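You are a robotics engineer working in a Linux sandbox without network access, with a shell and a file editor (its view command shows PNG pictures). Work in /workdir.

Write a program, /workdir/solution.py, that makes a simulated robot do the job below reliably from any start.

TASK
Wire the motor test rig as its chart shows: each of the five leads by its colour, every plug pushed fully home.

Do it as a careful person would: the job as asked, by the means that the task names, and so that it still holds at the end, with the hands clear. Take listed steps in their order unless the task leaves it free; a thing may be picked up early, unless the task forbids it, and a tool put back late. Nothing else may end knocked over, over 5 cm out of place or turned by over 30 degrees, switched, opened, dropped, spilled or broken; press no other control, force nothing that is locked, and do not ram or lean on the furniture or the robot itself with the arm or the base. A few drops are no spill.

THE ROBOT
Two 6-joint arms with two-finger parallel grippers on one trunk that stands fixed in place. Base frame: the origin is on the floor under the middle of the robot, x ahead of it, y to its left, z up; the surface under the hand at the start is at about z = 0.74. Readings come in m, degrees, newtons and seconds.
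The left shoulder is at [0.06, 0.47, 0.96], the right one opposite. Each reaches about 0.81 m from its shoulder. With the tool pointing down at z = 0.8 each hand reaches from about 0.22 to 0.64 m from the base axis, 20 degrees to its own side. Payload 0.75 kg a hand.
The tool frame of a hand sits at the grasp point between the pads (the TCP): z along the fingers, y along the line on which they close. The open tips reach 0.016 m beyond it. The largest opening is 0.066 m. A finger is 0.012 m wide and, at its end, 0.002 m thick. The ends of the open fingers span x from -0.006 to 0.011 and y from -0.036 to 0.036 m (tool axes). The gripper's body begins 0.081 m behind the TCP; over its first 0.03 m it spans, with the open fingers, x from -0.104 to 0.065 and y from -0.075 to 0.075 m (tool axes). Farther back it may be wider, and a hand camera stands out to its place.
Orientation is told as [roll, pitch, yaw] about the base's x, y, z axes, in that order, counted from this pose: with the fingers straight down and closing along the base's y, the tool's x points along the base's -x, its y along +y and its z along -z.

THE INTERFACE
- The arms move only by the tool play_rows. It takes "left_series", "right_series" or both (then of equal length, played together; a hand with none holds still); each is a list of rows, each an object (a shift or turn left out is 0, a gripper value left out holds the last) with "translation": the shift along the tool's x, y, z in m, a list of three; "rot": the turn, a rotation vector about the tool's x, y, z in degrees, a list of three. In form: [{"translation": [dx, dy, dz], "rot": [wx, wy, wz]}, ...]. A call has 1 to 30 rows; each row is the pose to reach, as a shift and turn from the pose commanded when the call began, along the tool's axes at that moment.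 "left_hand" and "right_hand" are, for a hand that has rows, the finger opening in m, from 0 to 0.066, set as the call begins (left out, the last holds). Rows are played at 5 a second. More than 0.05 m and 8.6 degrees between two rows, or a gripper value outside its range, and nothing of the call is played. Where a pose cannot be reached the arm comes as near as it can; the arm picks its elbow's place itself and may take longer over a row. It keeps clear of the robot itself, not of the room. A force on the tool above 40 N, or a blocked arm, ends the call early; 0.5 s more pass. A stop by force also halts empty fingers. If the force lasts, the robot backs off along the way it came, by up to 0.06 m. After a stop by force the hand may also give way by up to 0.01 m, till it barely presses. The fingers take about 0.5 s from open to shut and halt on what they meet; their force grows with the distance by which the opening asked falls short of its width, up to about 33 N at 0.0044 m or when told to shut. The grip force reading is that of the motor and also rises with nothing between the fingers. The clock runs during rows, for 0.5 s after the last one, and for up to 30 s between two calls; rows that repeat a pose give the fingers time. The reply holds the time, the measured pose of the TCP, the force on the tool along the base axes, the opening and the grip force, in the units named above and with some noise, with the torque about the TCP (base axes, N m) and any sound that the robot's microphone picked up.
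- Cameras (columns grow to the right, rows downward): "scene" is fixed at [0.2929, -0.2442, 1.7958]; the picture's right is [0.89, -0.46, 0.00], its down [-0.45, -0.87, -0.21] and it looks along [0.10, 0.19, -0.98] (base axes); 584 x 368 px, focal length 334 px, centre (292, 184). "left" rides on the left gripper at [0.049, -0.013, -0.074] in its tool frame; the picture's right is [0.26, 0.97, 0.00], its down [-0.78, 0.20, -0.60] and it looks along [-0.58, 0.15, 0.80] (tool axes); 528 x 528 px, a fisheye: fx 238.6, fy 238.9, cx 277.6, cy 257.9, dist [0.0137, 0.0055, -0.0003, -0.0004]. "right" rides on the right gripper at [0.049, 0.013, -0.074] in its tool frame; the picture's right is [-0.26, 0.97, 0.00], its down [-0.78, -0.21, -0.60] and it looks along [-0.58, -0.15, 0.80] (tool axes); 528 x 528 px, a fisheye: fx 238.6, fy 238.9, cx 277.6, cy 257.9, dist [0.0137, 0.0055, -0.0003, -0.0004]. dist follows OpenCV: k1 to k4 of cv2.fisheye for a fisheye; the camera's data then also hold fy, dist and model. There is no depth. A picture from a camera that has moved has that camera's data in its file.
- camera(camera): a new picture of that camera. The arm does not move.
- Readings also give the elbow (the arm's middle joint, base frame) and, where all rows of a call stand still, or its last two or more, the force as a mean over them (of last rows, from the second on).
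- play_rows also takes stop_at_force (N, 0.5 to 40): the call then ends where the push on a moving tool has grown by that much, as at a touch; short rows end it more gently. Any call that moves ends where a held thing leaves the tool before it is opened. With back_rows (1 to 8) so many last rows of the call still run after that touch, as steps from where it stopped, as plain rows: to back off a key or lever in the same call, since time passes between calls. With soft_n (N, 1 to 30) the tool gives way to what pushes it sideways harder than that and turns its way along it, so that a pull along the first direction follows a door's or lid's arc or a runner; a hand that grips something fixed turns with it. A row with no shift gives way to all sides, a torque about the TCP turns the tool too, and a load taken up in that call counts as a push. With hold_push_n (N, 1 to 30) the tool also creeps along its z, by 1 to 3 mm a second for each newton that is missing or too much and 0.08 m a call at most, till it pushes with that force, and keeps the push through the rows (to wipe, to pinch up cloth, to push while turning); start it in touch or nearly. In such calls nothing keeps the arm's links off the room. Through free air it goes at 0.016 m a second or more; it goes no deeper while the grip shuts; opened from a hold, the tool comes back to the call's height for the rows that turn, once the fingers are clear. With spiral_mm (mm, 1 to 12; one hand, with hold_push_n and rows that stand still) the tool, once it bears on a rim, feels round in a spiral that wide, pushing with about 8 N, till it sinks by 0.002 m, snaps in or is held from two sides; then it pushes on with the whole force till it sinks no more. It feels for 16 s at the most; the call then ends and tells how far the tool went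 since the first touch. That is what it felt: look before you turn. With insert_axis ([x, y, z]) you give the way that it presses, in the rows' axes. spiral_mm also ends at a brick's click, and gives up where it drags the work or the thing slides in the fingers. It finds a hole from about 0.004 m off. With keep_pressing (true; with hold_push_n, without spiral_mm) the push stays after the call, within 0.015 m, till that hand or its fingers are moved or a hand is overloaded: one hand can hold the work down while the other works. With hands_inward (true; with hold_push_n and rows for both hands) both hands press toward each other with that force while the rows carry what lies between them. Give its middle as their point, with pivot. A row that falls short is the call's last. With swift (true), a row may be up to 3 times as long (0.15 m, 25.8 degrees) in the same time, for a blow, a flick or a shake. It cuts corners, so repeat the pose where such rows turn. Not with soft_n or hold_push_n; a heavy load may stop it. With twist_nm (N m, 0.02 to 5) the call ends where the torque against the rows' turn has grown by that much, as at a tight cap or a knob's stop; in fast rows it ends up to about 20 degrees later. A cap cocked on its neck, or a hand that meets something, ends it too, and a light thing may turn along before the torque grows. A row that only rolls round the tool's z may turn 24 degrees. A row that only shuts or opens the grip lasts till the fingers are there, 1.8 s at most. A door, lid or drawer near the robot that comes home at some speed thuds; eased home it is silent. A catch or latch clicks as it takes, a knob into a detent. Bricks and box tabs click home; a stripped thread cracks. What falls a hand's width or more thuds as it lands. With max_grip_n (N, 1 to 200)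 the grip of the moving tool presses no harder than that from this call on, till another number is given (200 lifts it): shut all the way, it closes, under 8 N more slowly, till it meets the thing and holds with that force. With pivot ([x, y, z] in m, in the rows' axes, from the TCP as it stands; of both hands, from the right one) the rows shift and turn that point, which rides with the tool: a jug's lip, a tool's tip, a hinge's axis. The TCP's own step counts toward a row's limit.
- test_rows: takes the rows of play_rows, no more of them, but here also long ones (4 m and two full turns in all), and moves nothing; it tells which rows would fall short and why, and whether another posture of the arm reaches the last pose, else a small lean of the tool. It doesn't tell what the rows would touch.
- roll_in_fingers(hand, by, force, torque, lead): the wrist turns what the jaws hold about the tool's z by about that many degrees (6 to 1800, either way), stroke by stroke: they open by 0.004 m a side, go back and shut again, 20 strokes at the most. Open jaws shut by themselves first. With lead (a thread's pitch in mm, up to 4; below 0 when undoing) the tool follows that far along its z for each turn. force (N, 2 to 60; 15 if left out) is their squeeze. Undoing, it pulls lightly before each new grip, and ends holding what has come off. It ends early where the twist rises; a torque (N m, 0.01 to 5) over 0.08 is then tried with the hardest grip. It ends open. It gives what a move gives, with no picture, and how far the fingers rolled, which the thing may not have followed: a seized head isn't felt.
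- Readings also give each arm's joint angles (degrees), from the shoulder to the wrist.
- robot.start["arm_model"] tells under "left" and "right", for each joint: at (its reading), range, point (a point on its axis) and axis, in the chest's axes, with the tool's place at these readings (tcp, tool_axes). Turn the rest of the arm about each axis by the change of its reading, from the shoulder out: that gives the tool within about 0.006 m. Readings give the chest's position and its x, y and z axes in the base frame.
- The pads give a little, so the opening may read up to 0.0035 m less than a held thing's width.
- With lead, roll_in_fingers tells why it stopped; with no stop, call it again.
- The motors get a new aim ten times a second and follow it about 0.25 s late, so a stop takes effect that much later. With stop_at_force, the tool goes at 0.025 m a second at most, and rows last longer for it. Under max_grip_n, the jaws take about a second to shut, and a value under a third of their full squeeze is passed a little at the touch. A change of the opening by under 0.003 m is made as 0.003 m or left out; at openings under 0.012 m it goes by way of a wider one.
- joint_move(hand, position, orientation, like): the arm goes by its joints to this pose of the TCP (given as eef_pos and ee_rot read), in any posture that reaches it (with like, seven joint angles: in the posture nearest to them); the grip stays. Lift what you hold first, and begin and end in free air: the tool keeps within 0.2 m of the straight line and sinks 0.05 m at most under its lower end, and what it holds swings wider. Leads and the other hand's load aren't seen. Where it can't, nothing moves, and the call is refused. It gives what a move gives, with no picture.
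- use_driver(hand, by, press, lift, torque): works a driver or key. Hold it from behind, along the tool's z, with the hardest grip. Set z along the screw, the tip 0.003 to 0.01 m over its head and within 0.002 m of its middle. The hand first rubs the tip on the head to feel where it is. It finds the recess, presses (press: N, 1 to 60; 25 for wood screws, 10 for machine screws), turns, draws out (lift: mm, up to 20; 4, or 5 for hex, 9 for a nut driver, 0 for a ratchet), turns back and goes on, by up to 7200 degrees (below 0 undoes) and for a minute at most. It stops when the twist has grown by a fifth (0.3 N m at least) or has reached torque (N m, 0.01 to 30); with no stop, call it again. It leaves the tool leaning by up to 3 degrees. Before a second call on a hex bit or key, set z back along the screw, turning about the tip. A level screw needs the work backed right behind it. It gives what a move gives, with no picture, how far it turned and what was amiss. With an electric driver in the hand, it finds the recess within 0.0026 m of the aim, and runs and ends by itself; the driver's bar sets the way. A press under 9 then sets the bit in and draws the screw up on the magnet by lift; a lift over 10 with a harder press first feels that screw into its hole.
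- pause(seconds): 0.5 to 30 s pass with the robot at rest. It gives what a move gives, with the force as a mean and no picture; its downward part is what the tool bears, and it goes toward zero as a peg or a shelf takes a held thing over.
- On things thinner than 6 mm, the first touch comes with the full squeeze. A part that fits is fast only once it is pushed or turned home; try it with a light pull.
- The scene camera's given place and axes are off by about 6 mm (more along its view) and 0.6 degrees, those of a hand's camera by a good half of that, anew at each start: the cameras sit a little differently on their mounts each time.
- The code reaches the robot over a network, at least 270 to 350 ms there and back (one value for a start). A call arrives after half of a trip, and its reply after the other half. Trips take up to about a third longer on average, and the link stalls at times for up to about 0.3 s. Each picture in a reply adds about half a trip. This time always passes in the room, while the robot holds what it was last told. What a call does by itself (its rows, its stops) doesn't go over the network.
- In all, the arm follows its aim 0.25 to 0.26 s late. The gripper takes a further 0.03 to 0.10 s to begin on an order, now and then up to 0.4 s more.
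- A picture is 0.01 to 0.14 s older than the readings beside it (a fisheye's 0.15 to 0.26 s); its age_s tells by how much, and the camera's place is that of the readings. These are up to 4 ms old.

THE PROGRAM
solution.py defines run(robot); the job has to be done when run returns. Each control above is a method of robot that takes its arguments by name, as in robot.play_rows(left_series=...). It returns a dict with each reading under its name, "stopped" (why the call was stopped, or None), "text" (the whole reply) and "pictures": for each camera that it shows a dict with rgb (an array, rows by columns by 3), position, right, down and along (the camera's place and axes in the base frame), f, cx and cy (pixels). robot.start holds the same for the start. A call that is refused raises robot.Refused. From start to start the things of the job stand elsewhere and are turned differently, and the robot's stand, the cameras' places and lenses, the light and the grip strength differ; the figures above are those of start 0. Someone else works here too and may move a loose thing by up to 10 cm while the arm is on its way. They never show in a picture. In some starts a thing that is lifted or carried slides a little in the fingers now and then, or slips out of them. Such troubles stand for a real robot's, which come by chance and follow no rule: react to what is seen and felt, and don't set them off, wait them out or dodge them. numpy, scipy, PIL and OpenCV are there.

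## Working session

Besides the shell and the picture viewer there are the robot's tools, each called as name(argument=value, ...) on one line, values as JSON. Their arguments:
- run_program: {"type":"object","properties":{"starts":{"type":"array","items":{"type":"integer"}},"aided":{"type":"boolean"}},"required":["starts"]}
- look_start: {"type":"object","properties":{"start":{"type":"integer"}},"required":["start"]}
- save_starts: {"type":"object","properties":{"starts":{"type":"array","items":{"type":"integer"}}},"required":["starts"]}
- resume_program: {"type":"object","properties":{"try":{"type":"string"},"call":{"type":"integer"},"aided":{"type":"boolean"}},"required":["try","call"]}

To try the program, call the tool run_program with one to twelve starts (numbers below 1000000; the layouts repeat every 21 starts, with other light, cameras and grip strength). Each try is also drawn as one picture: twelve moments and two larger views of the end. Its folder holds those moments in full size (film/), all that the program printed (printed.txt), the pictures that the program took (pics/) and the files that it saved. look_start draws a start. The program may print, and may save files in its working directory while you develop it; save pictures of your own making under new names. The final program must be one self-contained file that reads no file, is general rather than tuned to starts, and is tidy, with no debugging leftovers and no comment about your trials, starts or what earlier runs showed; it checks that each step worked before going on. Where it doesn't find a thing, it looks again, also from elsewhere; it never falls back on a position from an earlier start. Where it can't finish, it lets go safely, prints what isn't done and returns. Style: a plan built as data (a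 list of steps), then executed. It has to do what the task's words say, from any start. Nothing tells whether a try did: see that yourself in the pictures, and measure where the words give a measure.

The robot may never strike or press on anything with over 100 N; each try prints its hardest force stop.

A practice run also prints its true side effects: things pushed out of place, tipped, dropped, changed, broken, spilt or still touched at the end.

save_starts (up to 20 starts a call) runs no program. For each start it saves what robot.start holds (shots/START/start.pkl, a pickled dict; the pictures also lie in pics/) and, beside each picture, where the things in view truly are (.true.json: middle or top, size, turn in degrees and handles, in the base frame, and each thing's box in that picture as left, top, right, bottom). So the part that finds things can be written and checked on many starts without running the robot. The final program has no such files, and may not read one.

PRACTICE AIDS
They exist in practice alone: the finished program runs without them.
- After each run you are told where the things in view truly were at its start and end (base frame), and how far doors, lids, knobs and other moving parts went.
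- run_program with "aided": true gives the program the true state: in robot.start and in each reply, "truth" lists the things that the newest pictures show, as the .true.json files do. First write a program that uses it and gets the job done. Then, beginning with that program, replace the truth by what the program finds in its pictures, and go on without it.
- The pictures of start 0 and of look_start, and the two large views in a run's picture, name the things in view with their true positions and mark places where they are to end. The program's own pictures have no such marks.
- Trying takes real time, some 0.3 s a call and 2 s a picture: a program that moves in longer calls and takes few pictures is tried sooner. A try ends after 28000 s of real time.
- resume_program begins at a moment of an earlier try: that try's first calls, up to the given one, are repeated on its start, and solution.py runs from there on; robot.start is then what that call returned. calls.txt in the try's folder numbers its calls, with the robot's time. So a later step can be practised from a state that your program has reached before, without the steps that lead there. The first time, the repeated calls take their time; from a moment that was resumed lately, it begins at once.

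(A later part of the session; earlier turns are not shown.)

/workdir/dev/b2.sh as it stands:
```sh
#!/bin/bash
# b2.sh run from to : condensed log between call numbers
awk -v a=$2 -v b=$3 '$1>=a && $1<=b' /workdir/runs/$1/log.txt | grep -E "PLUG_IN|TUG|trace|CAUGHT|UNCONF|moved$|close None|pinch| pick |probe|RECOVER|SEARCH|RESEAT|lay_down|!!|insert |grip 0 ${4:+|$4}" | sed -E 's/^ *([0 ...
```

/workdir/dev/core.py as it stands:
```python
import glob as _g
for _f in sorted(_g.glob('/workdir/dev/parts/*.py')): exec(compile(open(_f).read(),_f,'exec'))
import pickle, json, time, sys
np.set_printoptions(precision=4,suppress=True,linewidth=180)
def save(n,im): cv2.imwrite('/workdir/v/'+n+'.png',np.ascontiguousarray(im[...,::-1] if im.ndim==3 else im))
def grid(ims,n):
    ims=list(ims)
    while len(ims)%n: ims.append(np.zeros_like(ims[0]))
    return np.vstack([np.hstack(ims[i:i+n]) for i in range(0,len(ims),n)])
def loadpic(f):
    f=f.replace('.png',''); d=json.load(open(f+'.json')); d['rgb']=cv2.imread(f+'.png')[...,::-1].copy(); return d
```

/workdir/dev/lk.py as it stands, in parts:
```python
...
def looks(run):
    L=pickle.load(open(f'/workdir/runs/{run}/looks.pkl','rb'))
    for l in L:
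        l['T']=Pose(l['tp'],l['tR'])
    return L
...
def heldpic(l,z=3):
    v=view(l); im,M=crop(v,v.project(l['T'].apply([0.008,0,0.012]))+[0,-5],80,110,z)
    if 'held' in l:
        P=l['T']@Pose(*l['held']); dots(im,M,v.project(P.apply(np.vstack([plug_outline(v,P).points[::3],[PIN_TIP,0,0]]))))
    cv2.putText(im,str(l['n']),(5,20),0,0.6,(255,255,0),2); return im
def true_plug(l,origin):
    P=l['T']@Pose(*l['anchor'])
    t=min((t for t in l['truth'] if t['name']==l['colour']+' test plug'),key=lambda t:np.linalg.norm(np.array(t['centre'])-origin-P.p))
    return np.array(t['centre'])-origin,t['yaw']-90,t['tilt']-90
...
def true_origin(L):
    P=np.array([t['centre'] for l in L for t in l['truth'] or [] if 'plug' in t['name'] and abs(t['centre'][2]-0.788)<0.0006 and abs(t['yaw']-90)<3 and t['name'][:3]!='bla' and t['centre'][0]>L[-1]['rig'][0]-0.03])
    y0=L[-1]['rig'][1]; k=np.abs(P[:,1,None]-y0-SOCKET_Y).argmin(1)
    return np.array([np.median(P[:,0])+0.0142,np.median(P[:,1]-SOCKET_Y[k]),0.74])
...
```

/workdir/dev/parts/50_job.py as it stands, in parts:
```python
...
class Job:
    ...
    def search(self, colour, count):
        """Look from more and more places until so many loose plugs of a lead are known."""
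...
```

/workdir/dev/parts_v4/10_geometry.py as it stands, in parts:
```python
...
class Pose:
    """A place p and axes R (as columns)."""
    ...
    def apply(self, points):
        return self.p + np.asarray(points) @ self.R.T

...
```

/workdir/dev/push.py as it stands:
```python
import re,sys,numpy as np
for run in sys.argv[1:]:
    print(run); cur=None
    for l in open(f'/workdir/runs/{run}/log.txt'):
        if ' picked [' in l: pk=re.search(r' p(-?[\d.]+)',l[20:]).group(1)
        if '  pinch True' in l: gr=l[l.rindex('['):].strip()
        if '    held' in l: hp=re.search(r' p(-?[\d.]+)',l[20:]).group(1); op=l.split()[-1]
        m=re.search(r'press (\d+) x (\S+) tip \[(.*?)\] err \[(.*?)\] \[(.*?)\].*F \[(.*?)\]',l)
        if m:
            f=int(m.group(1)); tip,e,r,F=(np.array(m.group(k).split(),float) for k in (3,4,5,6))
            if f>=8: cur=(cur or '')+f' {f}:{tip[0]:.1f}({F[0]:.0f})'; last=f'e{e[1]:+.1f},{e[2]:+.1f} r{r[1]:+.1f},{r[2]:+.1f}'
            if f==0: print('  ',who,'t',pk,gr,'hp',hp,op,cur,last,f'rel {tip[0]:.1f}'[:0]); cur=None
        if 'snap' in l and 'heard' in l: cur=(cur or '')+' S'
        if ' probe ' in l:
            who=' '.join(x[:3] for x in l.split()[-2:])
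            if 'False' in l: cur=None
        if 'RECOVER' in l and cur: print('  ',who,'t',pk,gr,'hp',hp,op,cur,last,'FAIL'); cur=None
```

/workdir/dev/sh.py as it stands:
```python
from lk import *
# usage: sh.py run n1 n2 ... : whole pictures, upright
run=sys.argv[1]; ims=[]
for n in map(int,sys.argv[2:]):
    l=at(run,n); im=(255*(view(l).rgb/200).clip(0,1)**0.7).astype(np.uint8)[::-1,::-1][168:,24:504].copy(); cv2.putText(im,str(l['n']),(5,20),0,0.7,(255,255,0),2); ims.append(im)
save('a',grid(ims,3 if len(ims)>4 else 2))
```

View /workdir/v/a.png

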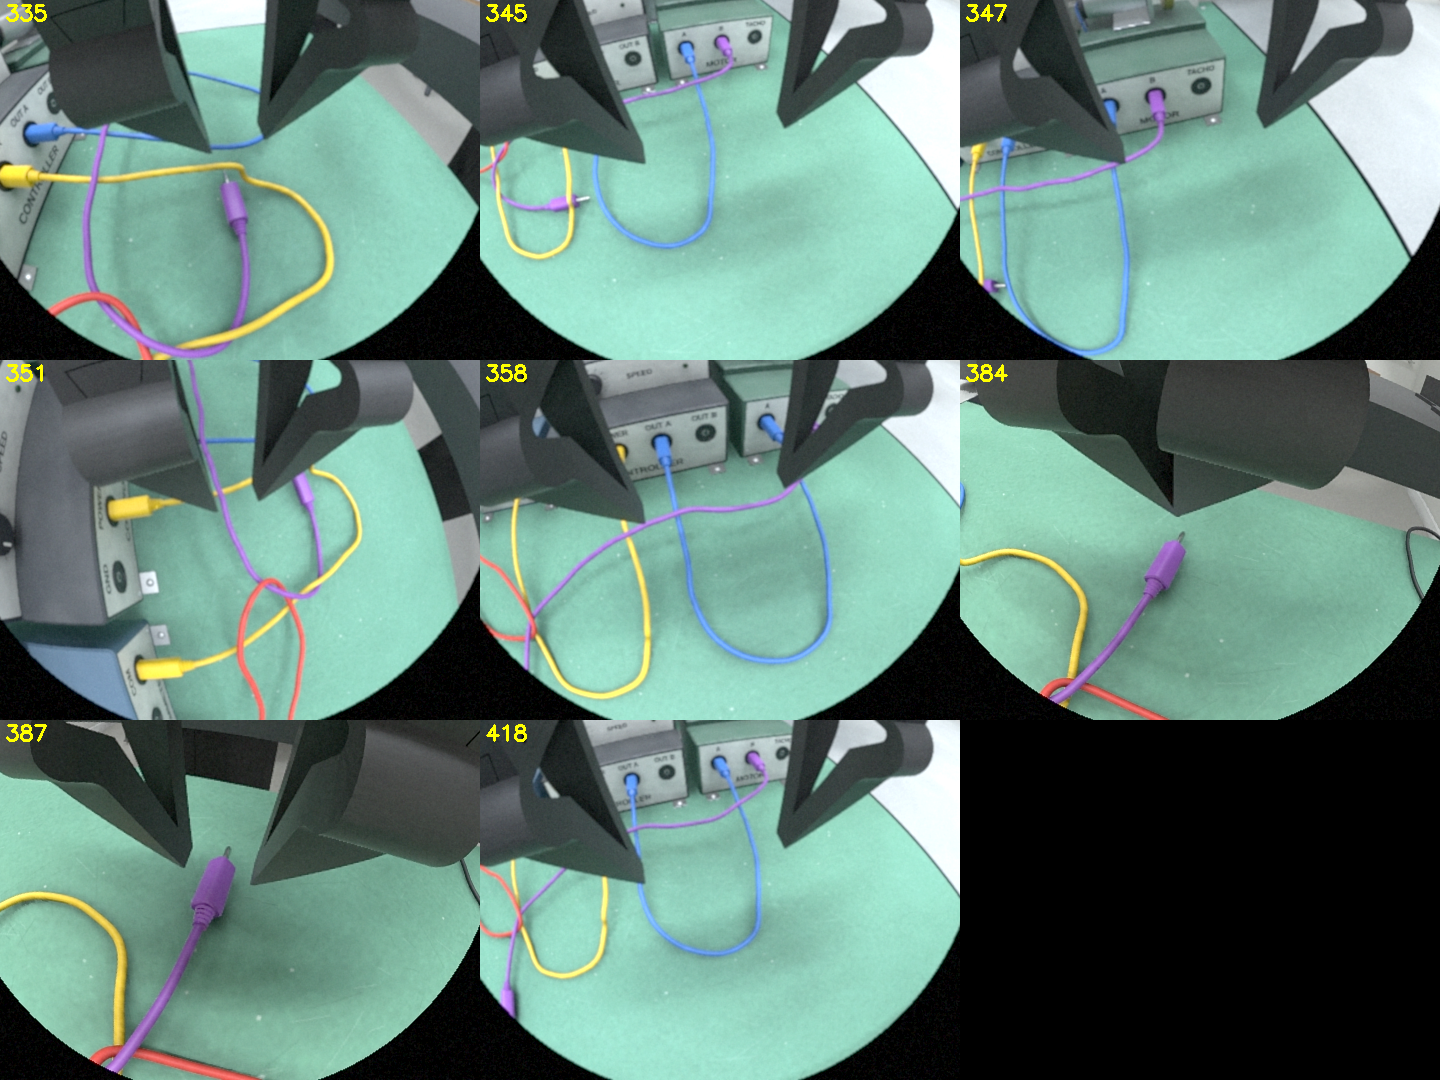

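```bash
cd /workdir/dev && python - <<'E'
import re,glob,numpy as np
np.set_printoptions(precision=1,suppress=True,linewidth=200)
rows=[]
for f in sorted(glob.glob('../runs/013_start*/log.txt')):
    sock=None
    for l in open(f):
        m=re.search(r' insert (\d+)',l)
        if m: sock=int(m[1])
        if 'RESEAT' in l: sock=None
        m=re.search(r'peek (\w+) (\d+) (\w+) vs aim \[([^\]]*)\] \[([^\]]*)\] vs read \[([^\]]*)\] \[([^\]]*)\]',l)
        if m and sock is not None: rows.append((m[1],int(m[2]),m[3]=='True',sock,np.array(' '.join(m.groups()[3:]).split(),float)))
for h in ('left','right'):
    for F in (8,12,15,18):
        for sn in (False,True):
            R=np.array([r[4] for r in rows if r[:3]==(h,F,sn)])
            if len(R)>2: print(h,F,sn,len(R),'aim',np.median(R[:,:6],0),'sd',R[:,:6].std(0),'read',np.median(R[:,6:],0))
print()
for h in ('left','right'):
  for s in range(13):
    R=np.array([r[4] for r in rows if r[0]==h and r[1] in(12,15) and not r[2] and r[3]==s])
    if len(R)>2: print(h,s,len(R),'aim',np.median(R[:,:6],0),'read',np.median(R[:,6:],0))
E
python push.py 013 2>&1 | tail -30
```

```text
left 8 False 53 aim [ 1.5  0.2 -0.6  0.4 -0.1 -0.6] sd [0.8 0.3 0.7 0.2 0.4 0.2] read [-0.1  0.1  0.   0.   0.   0. ]
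left 12 False 47 aim [ 0.   0.2 -0.5  0.5 -0.1 -0.6] sd [1.  0.2 0.4 0.2 0.4 0.3] read [-0.2  0.2  0.1  0.   0.   0. ]
left 12 True 5 aim [ 2.5  0.2 -0.8  0.6 -0.4 -0.6] sd [0.4 0.1 0.5 0.2 0.1 0.1] read [-0.1 -0.1 -0.1  0.   0.   0. ]
left 15 False 9 aim [-0.1  0.2 -0.6  0.5 -0.2 -0.5] sd [1.  0.2 0.5 0.2 0.3 0.5] read [-0.3 -0.1  0.   0.   0.1  0. ]
left 15 True 38 aim [ 1.5  0.2 -0.4  0.6 -0.4 -0.8] sd [0.8 0.3 0.4 0.2 0.5 0.3] read [-0.2  0.3  0.1  0.   0.   0. ]
left 18 False 7 aim [ 0.1  0.1 -0.5  0.5  0.  -0.1] sd [1.2 0.2 0.4 0.2 0.3 0.4] read [ 0.1 -0.7  0.2  0.   0.2  0. ]
right 8 False 57 aim [ 1.1  0.  -0.1 -0.3 -0.2  0.6] sd [0.7 0.3 0.5 0.1 0.4 0.2] read [-0.1 -0.2  0.1  0.   0.1  0. ]
right 12 False 46 aim [-0.6  0.  -0.1 -0.4 -0.3  0.7] sd [0.9 0.3 0.5 0.1 0.4 0.3] read [-0.2 -0.5  0.1  0.   0.1  0. ]
right 12 True 11 aim [ 2.1  0.  -0.1 -0.5 -0.2  0.7] sd [0.6 0.3 0.5 0.1 0.3 0.3] read [ 0.  -0.2  0.2  0.   0.2  0. ]
right 15 False 11 aim [-0.9  0.1 -0.1 -0.6 -0.4  0.8] sd [0.8 0.3 0.6 0.2 0.4 0.3] read [-0.3 -1.   0.1 -0.1  0.2  0. ]
right 15 True 35 aim [ 1.2  0.  -0.1 -0.5 -0.5  0.8] sd [0.8 0.3 0.5 0.2 0.5 0.4] read [-0.2 -0.4  0.2  0.   0.1  0. ]
right 18 False 6 aim [ 0.2  0.2 -0.2 -0.5 -0.4  0.5] sd [0.9 0.2 0.8 0.1 0.4 0.2] read [-0.5 -1.1  0.  -0.1  0.2 -0.1]
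right 18 True 5 aim [ 1.1  0.   0.4 -0.7 -0.5  1. ] sd [0.4 0.2 0.5 0.1 0.4 0.3] read [-0.2 -1.2  0.5 -0.1  0.1  0. ]

left 1 9 aim [ 0.1  0.4 -0.8  0.3 -0.7 -1.1] read [-0.3  0.5  0.  -0.1 -0.6 -0.4]
left 2 13 aim [ 0.   0.1 -0.2  0.3  0.  -0.4] read [-0.1 -0.1  0.2  0.   0.2  0. ]
left 3 14 aim [-0.5  0.2 -0.6  0.5  0.  -0.6] read [-0.3  0.4  0.1  0.   0.1 -0.1]
left 5 11 aim [ 0.2  0.2 -0.5  0.6 -0.1 -0.5] read [-0.1 -0.1  0.1  0.   0.1  0.1]
left 6 7 aim [-0.6  0.2 -0.7  0.6 -0.7 -0.7] read [-0.4  0.5  0.3  0.  -0.2  0. ]
right 5 3 aim [-0.7 -0.2 -0.2 -0.6 -0.4  1. ] read [-0.3 -0.1 -0.4 -0.1  0.1  0. ]
right 7 10 aim [-0.2  0.  -0.4 -0.6 -0.4  0.9] read [-0.1 -0.9  0.1  0.   0.2 -0.1]
right 8 12 aim [-0.5 -0.1 -0.3 -0.4 -0.5  0.9] read [-0.3 -0.6  0.   0.   0.1  0. ]
right 9 9 aim [-0.4  0.   0.1 -0.4 -0.1  0.7] read [ 0.2 -0.9 -0.1  0.   0.3  0. ]
right 10 9 aim [-0.6  0.   0.1 -0.4  0.   0.6] read [ 0.  -0.3  0.1  0.   0.1  0. ]
right 11 14 aim [-1.1  0.2  0.3 -0.4 -0.2  0.6] read [-0.5 -0.7  0.2 -0.1  0.   0. ]
013
Traceback (most recent call last):
  File "/workdir/dev/push.py", line 4, in <module>
    for l in open(f'/workdir/runs/{run}/log.txt'):
             ~~~~^^^^^^^^^^^^^^^^^^^^^^^^^^^^^^^^
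FileNotFoundError: [Errno 2] No such file or directory: '/workdir/runs/013/log.txt'
```

```bash
cd /workdir/dev && cat t36.py | head -40
```

```text
from lk import *
PAD=np.array([0.005,0,0.012])
for run in sys.argv[1:]:
    L=looks(run); out=[]
    for l in L:
        if 'held' not in l: continue
        ph=photo(l,True); A=Pose(*l['anchor']); r=[]
        for a in (0,20,40,60,-20,-40):
            G=Pose(PAD,about_y(np.radians(a)))@Pose(-PAD,np.eye(3))@A
            P,ag=fit_held_plug(ph,l['colour'],G,l['opening']); m=match_plug(ph,l['colour'],P)[0]
            d=np.degrees(A.step_to(P)[4]); r.append(f'{d:3.0f}:{ag:.2f}/{m:.2f}')
        t=min((t for t in l['truth'] if t['name'].startswith(l['colour'])),key=lambda t:np.linalg.norm(np.array(t['centre'])-l['rig'][:3]-l['T'].p))
        print(run[-1],l['n'],l['colour'][:3],'true',t['tilt']-90,' '.join(r))
```

```bash
cd /workdir/dev && cat > push2.py <<'E'
import re,glob,sys,numpy as np
tot=0
for f in sorted(glob.glob(f'../runs/{sys.argv[1]}_start*/log.txt')):
    cur=None; lt=''
    for l in open(f):
        m=re.search(r'^ *(\d+).* insert (\d+)',l)
        if m: cur=[f.split('start')[1][:-8],m[1],'s'+m[2]]; nf=0; sn=False; pr=[]
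        if 'RESEAT' in l: cur=[f.split('start')[1][:-8],l.split()[0],'RESEAT',l.split()[-1]]; nf=0; sn=False; pr=[]; held=''
        if cur is None: continue
        if ' true ' in l: lt=l.split()[-2:]
        m=re.search(r'held .* p(\S+) .*tip \[([^\]]*)\] (\S+)',l)
        if m: held=f"held p{m[1]} z{m[2].split()[2]} a{m[3]} true{lt}"
        if 'probe False' in l: nf+=1; pr=[]
        m=re.search(r'press (\d+) x \S+ tip \[ *(\S+)',l)
        if 'heard: snap' in l: sn=True
        if m and int(m[1])>0: pr.append(f"{m[1]}:{m[2]}"+'*'*sn)
        if ' grip 0.021' in l or 'RECOVER' in l:
            tot+=1
            if not sn or 'RESEAT' in cur or nf>2: print(*cur,'F%d'%nf,held,*pr)
            cur=None
print(tot)
E
python push2.py 013
```

```text
0 267 s9 F0 held p1.2 z0.9 a0.73 true['0.0', '91'] 3:3.1 8:6.6 12:11.2 15:13.5 18:13.6 21:13.8
1 55 s2 F0 held p-0.3 z0.8 a0.83 true['0.0', '90'] 3:3.5 8:7.3 12:11. 15:13. 18:13.1 21:13.5
12 34 s5 F0 held p-0.1 z-0.2 a0.73 true['0.0', '90'] 3:2.5 8:6.5 12:11. 15:13.1 18:13.3 21:13.5
12 254 s3 F0 held p-2.0 z-0.5 a0.58 true['0.0', '91'] 3:3.1 8:5.9 12:7.9 15:8.4 18:12.3 21:12.7
12 392 s2 F7 held p1.7 z1.3 a0.52 true['-179.0', '92'] 3:1.5 8:5.3 12:9.3 15:11.3 18:11.4 21:11.7
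15 101 s5 F0 held p-7.9 z-2.5 a0.72 true['-1.0', '81'] 3:3.6 8:7. 12:10.3 15:13.2 18:14.9 21:15.1
16 118 s7 F4 held p0.7 z0.4 a0.64 true['0.0', '91'] 3:2.2 8:5.9 12:8.7 15:12.5*
16 245 s9 F8 held p4.9 z1.9 a0.58 true['-1.0', '89']
17 334 s9 F3 held p0.3 z1. a0.8 true['0.0', '90'] 3:2.4 8:7.2 12:11.4*
2 260 s11 F5 held p3.4 z1.3 a0.74 true['0.0', '90'] 3:3.5 8:6.4 12:8. 15:8.7 18:12.7*
2 446 s6 F8 held p-2.6 z-0.9 a0.71 true['0.0', '99']
3 280 s11 F0 held p-8.0 z-2.6 a0.59 true['-1.0', '81'] 3:3.8 8:8.1 12:9.9 15:11.4 18:13.7 21:15.3
3 299 RESEAT 11 F0 
4 130 s7 F0 held p-1.1 z0.8 a0.82 true['0.0', '89'] 3:3.4 8:6.9 12:10.4 15:13. 18:13. 21:13.2
4 165 s8 F1 held p0.4 z1.2 a0.74 true['0.0', '91'] 3:2.3 8:7. 12:8.4 15:12.1 18:12.3 21:12.9
4 231 s11 F0 held p3.4 z2.2 a0.62 true['-2.0', '91'] 3:2.9 8:7.1 12:8.9 15:12.3 18:15.1
4 249 RESEAT 11 F0  12:7.6 15:7.9 18:8.
4 432 s1 F0 held p-1.1 z-1.2 a0.72 true['1.0', '89'] 3:2.8 8:4.3 12:8.1 15:9.8 18:12.6 21:14.3
4 451 RESEAT 1 F0 
115
```

```bash
cd /workdir/runs && awk '$1>=236 && $1<=300' 013_start4/log.txt | grep -vE "sight|peek|saw" | sed 's/  */ /g' | cut -c1-175 | grep -vE "depth (7|8|9|10)" | head -64
```

```text
236 435 glide [ -26.6 -256.7 69.5] err [-1. 1.2 0.5] [-0.4 -0. 0.2] dq 0.46 0.25 0.94 -0.22 0.22 0.30 F [-6. -3.2 3. ]
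237 436 press 3 x 4.1 tip [ 2.9 -255.7 48.7] err [-1.1 1.2 0.3] [-0.3 0.1 0.3] dq 1.08 0.37 1.23 0.46 0.28 0.02 F [-8. -1.2 1.6]
238 438 press 8 x 5.4 tip [ 7.1 -256.1 50. ] err [1.5 0.9 1.5] [-0.4 -0.2 0.3] dq 2.03 0.70 1.35 0.86 0.51 -0.02 F [-14.3 -1.9 0.8]
239 438 probe True 0.0 right purple
240 440 press 12 x 9.6 tip [ 8.9 -255.3 49.9] err [-0.8 1.6 1.5] [-0.5 -0.1 0.5] dq 3.12 0.68 2.03 1.47 0.80 -0.06 F [-23.3 -4.4 2.3]
242 443 press 15 x 11.6 tip [ 12.3 -255.3 50.2] err [0.6 1.6 1.6] [-0.6 -0.4 0.8] dq 3.74 0.90 2.27 1.19 0.73 0.20 F [-23.5 -2.8 0.4]
244 445 press 18 x 12.8 tip [ 15.1 -255. 51.1] err [2.1 1.8 2.4] [-0.6 -0.6 0.8] dq 4.36 1.11 2.31 1.43 0.89 0.27 F [-22.2 -0.9 -2.8]
246 448 !! ['stopped in row 4 (right hand): the force on the tool passed its limit at 40 N (the readings are from after the stop); the commanded pose is now the measured one']
247 449 grip 0.021 0.021 [ -10. -256.2 74.2]
248 451 glide [ -22. -256.2 104.2] err [-0.9 1.5 -2.7] [-0. 0.2 0.2] dq -0.06 2.20 -0.11 0.11 -0.31 0.18 F [ 3.4 2.5 -2.8]
249 451 true purple [ -24.4 -258.1 44.9] [0.524, -0.234, 0.788] -2.0 91
249 451 RECOVER Setback("the plug didn't snap home")
249 451 RESEAT purple 11
250 454 glide [ -22.6 -254.9 120. ] err [ 0.2 2.3 -2.5] [0.1 0.4 0.2] dq -0.01 2.36 0.55 0.65 -0.15 -0.29 F [-0.3 -0.3 -2.4]
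251 455 jump right [ -32.4 -252.6 127.5] err [ 2.9 0.6 -2.9] [ 0.1 -0.2 -0. ] dq -0.16 1.73 0.06 -0.19 -0.37 0.44 F [ 4.7 2.7 -2. ]
252 457 travel right [ -40. -237. 120.] err [-0.2 1.3 -0.4] [0. 0.2 0.4] dq -0.17 0.37 -0.20 0.97 0.20 -0.98 F [0.3 0.3 1.4]
253 457 true purple [ -24.4 -258. 45. ] [0.524, -0.234, 0.788] -2.0 91
253 457 depth 11 8.2
254 461 travel right [ -40. -297. 110.] err [0.4 1.2 1.1] [ 0.2 -0.1 0. ] dq 0.25 1.67 -0.21 0.69 0.30 -0.37 F [ 4. 2.6 -1.7]
255 461 true purple [ -24.3 -258.1 45.1] [0.524, -0.234, 0.788] -2.0 91
255 461 depth 11 7.8
256 465 travel right [ -70. -267. 100.] err [0.1 0.8 0.9] [-0.1 0. 0.3] dq -0.18 0.17 -0.11 0.60 -0.33 -0.72 F [0.8 0. 1.8]
257 465 true purple [ -24.3 -258.1 45.1] [0.524, -0.234, 0.788] -2.0 91
257 465 depth 11 9.3
257 465 UNCONFIRMED 11
258 470 travel right [ -49.6 -257. 81.9] err [0. 0. 0.3] [-0. -0.2 0.2] dq 0.19 0.21 0.12 -0.03 0.05 0.02 F [0.4 0.1 1.5]
259 470 true purple [ -24.3 -258.1 45. ] [0.524, -0.234, 0.788] -2.0 91
260 473 glide [ -43.6 -257. 59.9] err [1. 0.3 0.5] [ 0. -0.3 0.5] dq 0.10 0.26 1.08 -0.15 -0.16 -0.11 F [-3.1 -2.2 1.3]
261 475 grip 0 0.0059 [ -42.3 -256.7 60.5]
262 476 press 12 x 9.8 tip [ 7.6 -255.4 48. ] err [-2.1 1.3 -0.3] [-0.4 0. 0.5] dq 3.17 0.74 2.33 1.19 0.46 0.09 F [-25.9 -5. 3.1]
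264 479 press 15 x 10.4 tip [ 7.9 -255.3 47.7] err [-2.4 1.8 -0.6] [-0.2 0.1 0. ] dq 3.95 0.94 2.53 1.56 0.74 0.66 F [-31.8 -4.4 5.7]
266 481 press 18 x 10.5 tip [ 8. -254.7 47.7] err [-2.4 2.1 -0.6] [-0.5 0.1 0.4] dq 4.66 1.10 2.70 2.12 1.02 0.03 F [-34.5 -5.3 3.7]
268 483 !! ['stopped in row 4 (right hand): the force on the tool passed its limit at 40 N (the readings are from after the stop); the commanded pose is now the measured one']
269 485 grip 0.021 0.0206 [ -42.6 -254.4 59.9]
270 487 glide [ -54.6 -254.4 89.9] err [-1.5 -0.5 -3.1] [-0. 0.2 -0.2] dq -0.14 2.03 0.25 -0.40 -0.41 0.99 F [ 3.8 2.5 -2.9]
271 487 true purple [ -24.3 -258. 44. ] [0.524, -0.234, 0.787] -1.0 91
271 487 RECOVER Setback("the plug didn't snap home")
271 487 RESEAT purple 11
272 490 glide [ -56.1 -254.9 120. ] err [-1.1 0.7 -1.4] [-0.2 0.4 0.3] dq -0.08 1.94 0.88 0.50 0.06 -0.39 F [ 0.3 0.4 -3. ]
273 491 jump right [ -67.2 -254.2 128.6] err [ 3.1 1.1 -2.8] [-0.1 -0.1 -0. ] dq -0.10 1.81 -0.15 -0.10 -0.09 0.28 F [ 4.4 2.9 -1.6]
274 493 travel right [ -40. -237. 120.] err [0.1 1.2 0.3] [ 0.2 -0.1 0.3] dq -0.15 0.27 1.02 0.33 -0.02 -0.21 F [-3. -2.4 1.1]
275 493 true purple [ -24.3 -258. 44.1] [0.524, -0.234, 0.787] -1.0 91
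275 493 depth 11 7.9
276 497 travel right [ -40. -297. 110.] err [ 0.4 -0.4 1.2] [ 0.3 -0.2 0.1] dq 0.04 1.50 0.11 0.28 -0.06 -0.11 F [ 3.9 2.3 -1.3]
277 497 true purple [ -24.3 -258. 44.1] [0.524, -0.234, 0.787] -1.0 91
277 497 depth 11 7.5
278 501 travel right [ -70. -267. 100.] err [0.5 0. 1.1] [0.1 0. 0.1] dq -0.29 0.13 -0.12 0.74 -0.35 -0.67 F [0.9 0.2 1.7]
279 501 true purple [ -24.3 -258. 44.1] [0.524, -0.234, 0.787] -1.0 91
279 501 depth 11 7.7
279 501 UNCONFIRMED 11
280 506 travel right [ -27.9 -257. 84.6] err [ 0.3 -0.6 0.5] [ 0. -0.1 0.1] dq 0.07 0.19 0.04 0.41 0.15 -0.37 F [1.3 0.8 2.7]
281 506 true purple [ -24.3 -258. 44.1] [0.524, -0.234, 0.787] -1.0 91
282 510 glide [ -21.9 -257. 62.6] err [0.9 0. 0.3] [ 0.1 -0.2 0.2] dq 0.08 0.30 1.00 0.27 -0.01 -0.28 F [-3.6 -1.2 1.4]
283 511 grip 0 0.0109 [ -20.5 -256.8 62.9]
284 514 glide [ -56.2 -257. 62.9] err [0.6 0. 1. ] [ 0.3 -0.2 0.2] dq -0.33 1.65 0.13 0.16 -0.18 -0.15 F [ 4.7 2.6 -3.5]
284 514 insert 11 y -0.257 roll 0.0
285 517 travel right [ -56.2 -257. 62.9] err [-0.2 1. 1. ] [ 0.2 -0. 0.4] dq -0.19 0.13 0.02 0.67 0.02 -0.70 F [0.9 0.2 2.2]
286 517 true purple [ -60.3 -258. 45. ] [0.488, -0.234, 0.788] 1.0 92
286 517 held [ 0.8 -0.3 0.3] y0 p0.6 r-0 tip [ 0.8 -0.3 0.6] 0.74 0.0109
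287 520 glide [ -36.8 -256.7 62.6] err [ 0.3 -0.1 0.3] [-0.1 0.1 0.1] dq 0.13 0.30 0.86 0.28 -0.06 -0.20 F [-3.1 -2.5 0.6]
288 521 glide [ -31.3 -256.7 62.6] err [0.5 0.9 0.9] [-0. 0.1 0.2] dq 0.17 0.28 0.69 0.60 0.04 -0.48 F [-4. -3. 0.5]
289 523 glide [ -25.3 -256.7 62.6] err [-1. 0.3 0.3] [-0. 0. 0.1] dq 0.25 0.15 0.98 0.29 -0.04 0.01 F [-7.6 -3.7 4.8]
290 524 press 3 x 4.1 tip [ 3.5 -256.6 48.8] err [-0.6 0.3 0.4] [-0.3 0.1 0.3] dq 0.91 0.36 1.07 0.84 0.34 -0.54 F [-9.4 -3. 2.3]
291 526 press 8 x 6.0 tip [ 6.5 -256.1 49. ] err [0.4 0.6 0.5] [-0.4 -0.2 0.8] dq 2.00 0.63 1.57 0.87 0.27 -0.49 F [-9.9 -1.7 -1.9]
```

```bash
cd /workdir/dev && cat > t41.py <<'E'
from lk import *
ims=[]
for run,a,b in (('013_start16',245,276),('013_start2',446,480),('013_start12',392,425),('013_start2',260,285),('013_start16',118,140)):
    L=looks(run); o=true_origin(L)
    for l in L:
        if a<=l['n']<=b and 'held' in l:
            P=l['T']@Pose(*l['held']); A=l['T']@Pose(*l['anchor']); c,yaw,tilt=true_plug(l,o)
            print(run[9:],l['n'],l['colour'],'fit centre',(P.apply([0.003,0,0])*1000).round(1),'pitch %.1f'%np.degrees(np.arcsin(P.R[2,0])),'anchor',(A.apply([0.003,0,0])*1000).round(1),'%.1f'%np.degrees(np.arcsin(A.R[2,0])),'true',(c*1000).round(1),yaw,tilt)
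            ims.append(heldpic(l,4))
save('a',grid(ims,5))
E
python t41.py; for r in "16 245 276" "2 446 480" "12 392 425"; do set -- $r; awk -v a=$2 -v b=$3 '$1>=a && $1<=b' ../runs/013_start$1/log.txt | grep -E "glide|press|probe" | awk '/probe/{print prev} {prev=$0}' | sed 's/  */ /g' | cut -c1-75; echo; done
```

```text
16 247 purple fit centre [ -50.8 -146.4   40.5] pitch 2.5 anchor [ -51.6 -146.4   38.2] -0.1 true [ -50.2 -147.    39. ] 0.0 0
16 262 purple fit centre [ -54.1 -145.2   37. ] pitch 5.0 anchor [ -53.3 -145.1   37.2] 0.0 true [ -56.2 -145.    37. ] -1.0 -1
2 448 black fit centre [-53.  -11.9  46.9] pitch -1.3 anchor [-52.9 -12.2  47.2] 0.4 true [-57.2 -12.   46. ] 0.0 8
2 468 black fit centre [-53.  -13.1  45.3] pitch -2.4 anchor [-53.3 -13.1  45.1] 0.1 true [-56.2 -14.   44. ] 0.0 9
12 394 red fit centre [-52.  207.4  48.9] pitch -1.8 anchor [-52.4 207.7  48.9] -0.1 true [-51.2 208.   47. ] -180.0 -3
12 411 red fit centre [-52.3 207.6  47.2] pitch 1.9 anchor [-52.7 207.4  46.6] 0.2 true [-52.2 208.   46. ] -179.0 2
2 262 purple fit centre [ -53.  -257.4   48.6] pitch 4.5 anchor [ -52.9 -257.3   47.4] -0.3 true [ -56.2 -258.    48. ] 0.0 4
2 279 purple fit centre [ -53.2 -258.3   47.2] pitch 3.3 anchor [ -52.9 -258.3   47.3] -0.1 true [ -56.2 -259.    47. ] 0.0 0
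16 120 yellow fit centre [-50.1 -56.3  45.1] pitch -0.7 anchor [-49.5 -56.7  44. ] -0.1 true [-53.2 -56.   45. ] 0.0 0
16 136 yellow fit centre [-52.9 -56.8  45.4] pitch 0.8 anchor [-52.3 -56.7  45.2] 0.1 true [-56.2 -56.   45. ] 0.0 1
250 451 glide [ -31.4 -144.9 60.7] err [-7.4 5.3 -3.3] [0.1 0.7 0.3] dq 1.0
253 456 glide [ -33.9 -144.7 61.4] err [-4.1 1.4 0.4] [ 0.2 0.2 -0.3] dq 0.
257 462 press 3 x 1.7 tip [ -0.6 -143.2 48.8] err [-2.2 2.2 0.6] [ 0.5 0.3 
260 467 glide [ -34.1 -144.7 60.3] err [-4.6 2.4 -2.4] [-0.2 0.3 0.1] dq 0.
265 475 glide [ -32.9 -144.5 62.9] err [-4.4 3.2 -2. ] [-0.1 0.4 0.1] dq 0.
268 480 glide [ -33.5 -144.4 65.1] err [-4.1 3.4 -1.1] [0.2 0.2 0.3] dq 0.5
272 486 press 3 x 1.5 tip [ -1. -143.2 45.6] err [-2.5 1.4 -2.7] [-0.3 0.2 
276 493 press 3 x 1.9 tip [ -0.4 -143.1 49.8] err [-2.3 1.9 1.6] [ 0.1 0.3 

452 859 press 3 x 1.9 tip [ -0.6 -15. 46.9] err [-2.5 -2.2 -1.5] [-0.1 0.1 
456 865 press 3 x 1.8 tip [ -0.7 -14.6 47. ] err [-2.5 -1.8 -1.4] [0. 0.1 0
460 871 press 3 x 1.9 tip [ -0.7 -15.5 47.2] err [-2.5 -2.4 -1. ] [ 0.2 0.3
465 878 press 8 x 4.0 tip [ 2.9 -14. 44.2] err [-1.1 -0.9 -4.2] [ 0.6 -0.1 
472 888 press 3 x 1.3 tip [ -1.2 -16.2 47.2] err [-2.4 -2.9 -1.1] [ 0.1 0.2
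476 894 press 3 x 1.8 tip [ -0.8 -16.8 48.7] err [-2.5 -3.5 0.4] [-0.1 0.1 
480 900 press 3 x 1.4 tip [ -1.1 -17.3 44.9] err [-2.4 -4.1 -3.3] [-0. 0.4 

397 807 glide [-29.3 207.3 62.3] err [-6.3 -2. -1. ] [-0.3 0.4 0.4] dq 1.05
401 813 press 3 x 2.8 tip [ 0.8 206.1 47.3] err [-2. -0.8 -1. ] [ 0. 0.2 -0
405 819 press 3 x 2.3 tip [ 0.3 206.3 47.5] err [-1.9 -0.7 -0.7] [-0.1 0.3 
409 825 press 3 x 2.3 tip [ 0.6 206.1 47.6] err [-1.7 -0.9 -0.6] [ 0. 0.2 -
414 833 glide [-29.4 207.1 62. ] err [-6.2 -1.1 -1.2] [-0. 0.5 0.4] dq 0.89
418 839 press 3 x 2.1 tip [ 0.9 206.6 47.7] err [-1.1 -0.4 -0.5] [ 0.1 0.4 
421 844 glide [-30.8 207. 60.6] err [-4.1 -1.3 -0. ] [-0.2 0.3 0.7] dq 0.73
```

View /workdir/v/a.png

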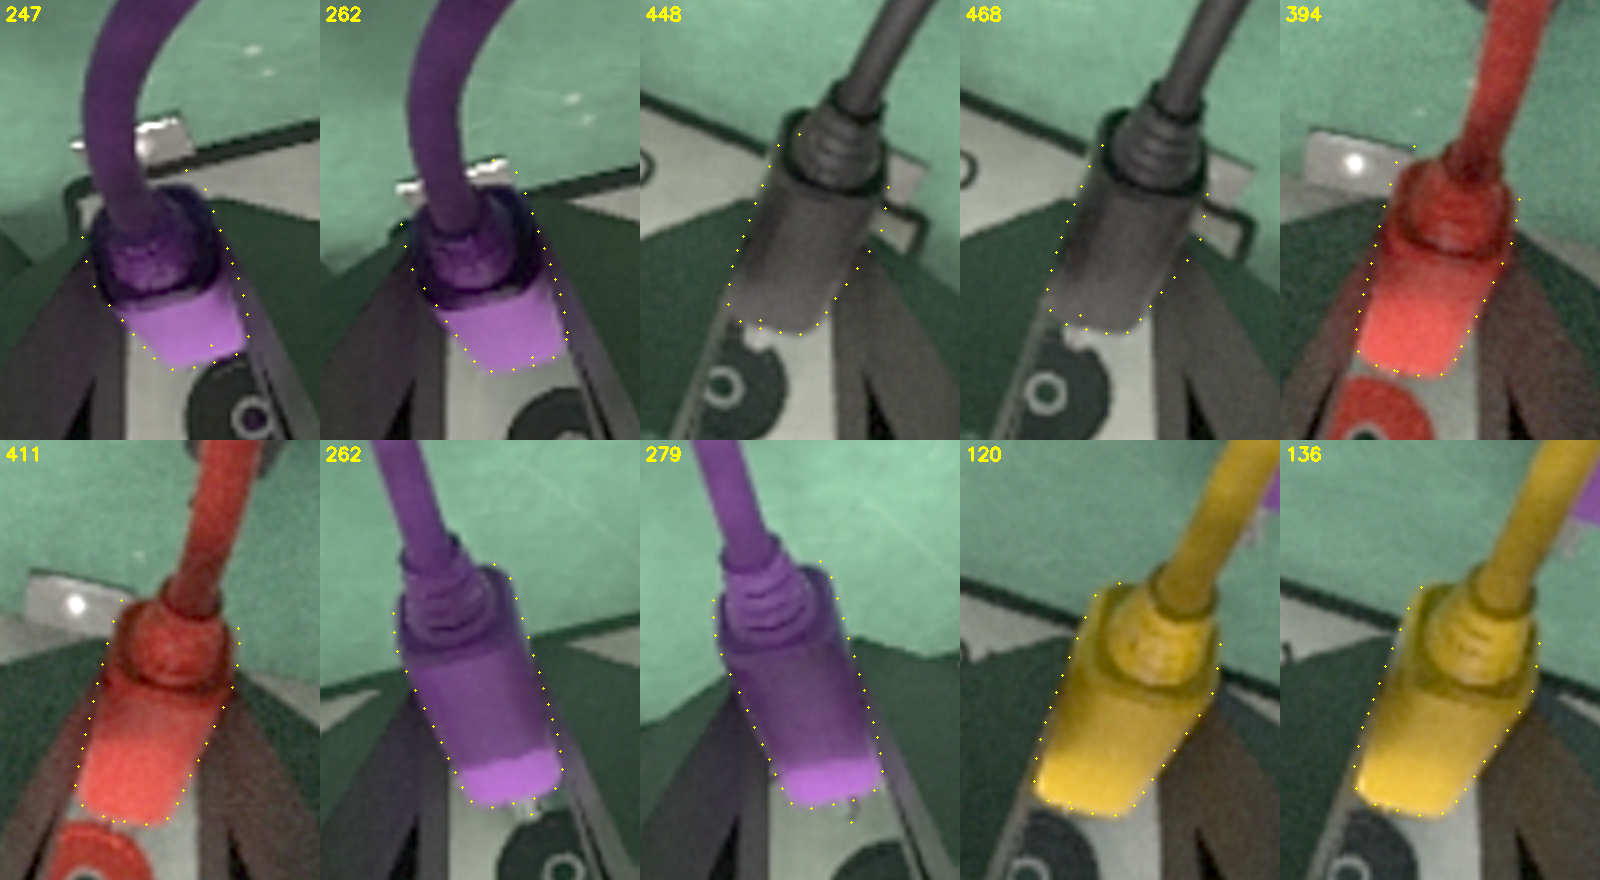

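```bash
cd /workdir/dev && awk '$1>=240 && $1<=257' ../runs/013_start16/log.txt | grep -E "glide|press|travel|grip" | sed 's/  */ /g' | cut -c1-160; awk '$1>=393 && $1<=401' ../runs/013_start12/log.txt | grep -E "glide|press|travel|grip" | sed 's/  */ /g' | cut -c1-160; python sh.py 013_start16 240 247 262 282; ./b2.sh 013_start12 230 430
```

```text
241 434 glide [-78.4 36.9 19.2] err [-0.3 -1. 0.1] [-0.1 0. 0. ] dq 0.28 0.20 1.31 0.05 -0.04 -0.00 F [-3.2 -4.8 3.2]
242 436 grip 0 0.0111 [-78.4 36.2 19.3]
243 438 glide [-96.5 20.4 31.3] err [ 0.9 -1.1 0.1] [-0.2 -0.1 -0. ] dq -0.16 2.40 0.17 -0.01 0.23 -0.13 F [ 3.4 6.5 -2.7]
244 440 glide [-95.5 19.3 100. ] err [-1.2 -0.4 0.9] [-0.1 0.2 -0.1] dq -0.09 2.19 1.01 -0.28 0.06 0.59 F [ 0.9 1.1 -3.7]
246 444 travel right [ -62.7 -145. 52.5] err [ 1.5 -2.2 0.1] [ 0.2 0.1 -0.2] dq -0.01 0.27 1.10 0.18 -0.17 0.03 F [-2.1 -2.9 1.4]
248 448 glide [ -42.9 -144.9 60.7] err [ 0.1 -2.1 -0.3] [-0.1 0.4 -0.1] dq 0.10 0.28 1.01 0.11 -0.20 0.03 F [-3.4 -4.7 1.2]
249 449 glide [ -37.4 -144.9 60.7] err [-1.6 0.2 -0.3] [-0.2 0.3 0.1] dq 0.29 0.26 1.02 0.68 -0.14 -0.06 F [-4.6 -4.3 1.8]
250 451 glide [ -31.4 -144.9 60.7] err [-7.4 5.3 -3.3] [0.1 0.7 0.3] dq 1.04 0.50 0.95 0.59 0.23 0.18 F [-6.2 -2.4 0.9]
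251 452 glide [ -45.4 -144.7 61.4] err [ 1. -0.1 0.9] [ 0.3 0.2 -0.1] dq -0.26 2.10 -0.02 0.64 0.07 -0.44 F [ 3.4 4.5 -2.2]
252 454 glide [ -39.9 -144.7 61.4] err [ 0.8 -1.8 0.4] [-0.2 -0.2 0.2] dq 0.09 0.12 1.38 0.17 -0.41 0.48 F [-3.7 -2.9 1.9]
253 456 glide [ -33.9 -144.7 61.4] err [-4.1 1.4 0.4] [ 0.2 0.2 -0.3] dq 0.61 -0.02 1.43 -0.10 0.15 0.89 F [-9.1 -7.3 6.2]
254 457 glide [ -45.7 -144.7 62.6] err [-1.3 -2.2 -0.6] [-0. -0.1 -0.1] dq -0.17 1.85 0.85 -0.35 -0.08 0.65 F [ 3.2 4.9 -2.3]
255 458 glide [ -40.2 -144.7 62.6] err [-0.5 0.3 -0.7] [0.2 0.1 0. ] dq 0.17 0.22 1.25 -0.32 -0.40 0.51 F [-3.2 -2.8 1.2]
256 460 glide [ -34.2 -144.7 62.6] err [-3.3 1.6 0. ] [ 0.2 0.4 -0.5] dq 0.53 0.15 1.10 0.43 0.25 0.55 F [-9. -6.7 4.6]
257 462 press 3 x 1.7 tip [ -0.6 -143.2 48.8] err [-2.2 2.2 0.6] [ 0.5 0.3 -0.8] dq 1.60 0.37 0.99 0.96 0.57 0.86 F [-13.1 -6.6 6.8]
393 802 travel left [-60. 207. 62.4] err [-0.9 0.7 1. ] [0. 0. 0.1] dq 0.23 0.03 0.17 0.42 0.32 -0.12 F [0.4 0.2 1.2]
395 804 glide [-40.8 207.3 62.3] err [ 0.2 -0.9 0.4] [-0. -0.1 0.1] dq 0.29 0.35 0.63 0.39 0.39 -0.06 F [-2.7 3.4 0.8]
396 806 glide [-35.3 207.3 62.3] err [-0.6 -1.2 0.4] [-0.1 -0.1 0.2] dq 0.47 0.33 0.66 -0.25 0.50 0.60 F [-4.6 4.2 2.8]
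397 807 glide [-29.3 207.3 62.3] err [-6.3 -2. -1. ] [-0.3 0.4 0.4] dq 1.05 0.07 1.28 0.18 0.41 1.13 F [-12.7 8. 7.8]
398 809 glide [-42.5 207.2 63.1] err [ 0.2 -0.2 -0.8] [ 0. 0.2 -0.3] dq -0.23 1.95 -0.14 0.78 0.10 -0.87 F [ 3.2 -3.7 -4.1]
399 810 glide [-37. 207.2 63.1] err [ 0.7 0.7 -1. ] [-0.2 0.1 0. ] dq 0.14 0.43 0.72 -0.02 -0.52 0.06 F [-3.7 3. 1. ]
400 812 glide [-31. 207.2 63.1] err [-2.2 -1.1 -1. ] [ 0.1 0.2 -0.1] dq 0.53 0.44 0.79 0.09 -0.12 0.21 F [-4.4 1.9 1.6]
401 813 press 3 x 2.8 tip [ 0.8 206.1 47.3] err [-2. -0.8 -1. ] [ 0. 0.2 -0.2] dq 1.38 0.50 1.08 0.44 -0.28 0.04 F [-7.4 1.1 1.5]
 | probe True 0 | !! SNAP
239 PLUG_IN red [2, 3] | 240 pick left red [-84 45 6 ] y-14 t 30 | moved | 242 pick left red [-97 78 6] y-12 t 30 | moved | 244 pick left red [-104 -14 5] y-6 t 30 | pinch True [-104 -13 5] y-4 | insert 3 r -0 | probe True 0
273 RECOVER Setback("the plug didn't snap home") | 273 RESEAT red 3
279 PLUG_IN red [2] | 279 SEARCH red 1 | 287 pick left red [-153 -122 6 ] y-59 t 35 | pinch True [-151 -124 5] y-61 p-4 r-7 [1 26 1] | 297 CAUGHT | 297 lay_down [-163 -103 5] y-61 p-4 r-7 | 302 TUG red [-162 -116 5] y-57 | 315 trace 6 from [-176 -89 21] | 325 SEARCH red 1 | 333 pick left red [-162 -113 6 ] y-64 t 35 | 338 close None from [-160 -116 5] y-67 | 339 pick left red [-160 -116 5] y-67 t 35 | moved | 341 pick left red [-175 -126 6] y-93 t 40 | pinch True [-176 -117 14] y-91 p-9 r3 [1 20 1] | 351 CAUGHT | 351 lay_down [-175 -93 14] y-91 p-9 r3 | 356 TUG red [-175 -108 6] y-86 | 369 trace 6 from [-178 -73 11 ] | 379 SEARCH red 1 | 381 pick left red [-158 -59 6 ] y-75 t 30 | pinch True [-158 -56 12] y-80 p-11 r-20 [-8 26 5] | insert 2 r -0 | probe False 0 | probe False 0 | probe False 1 | probe False -1 | probe False 0 | probe False 2 | probe False -2 |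 probe True 0
```

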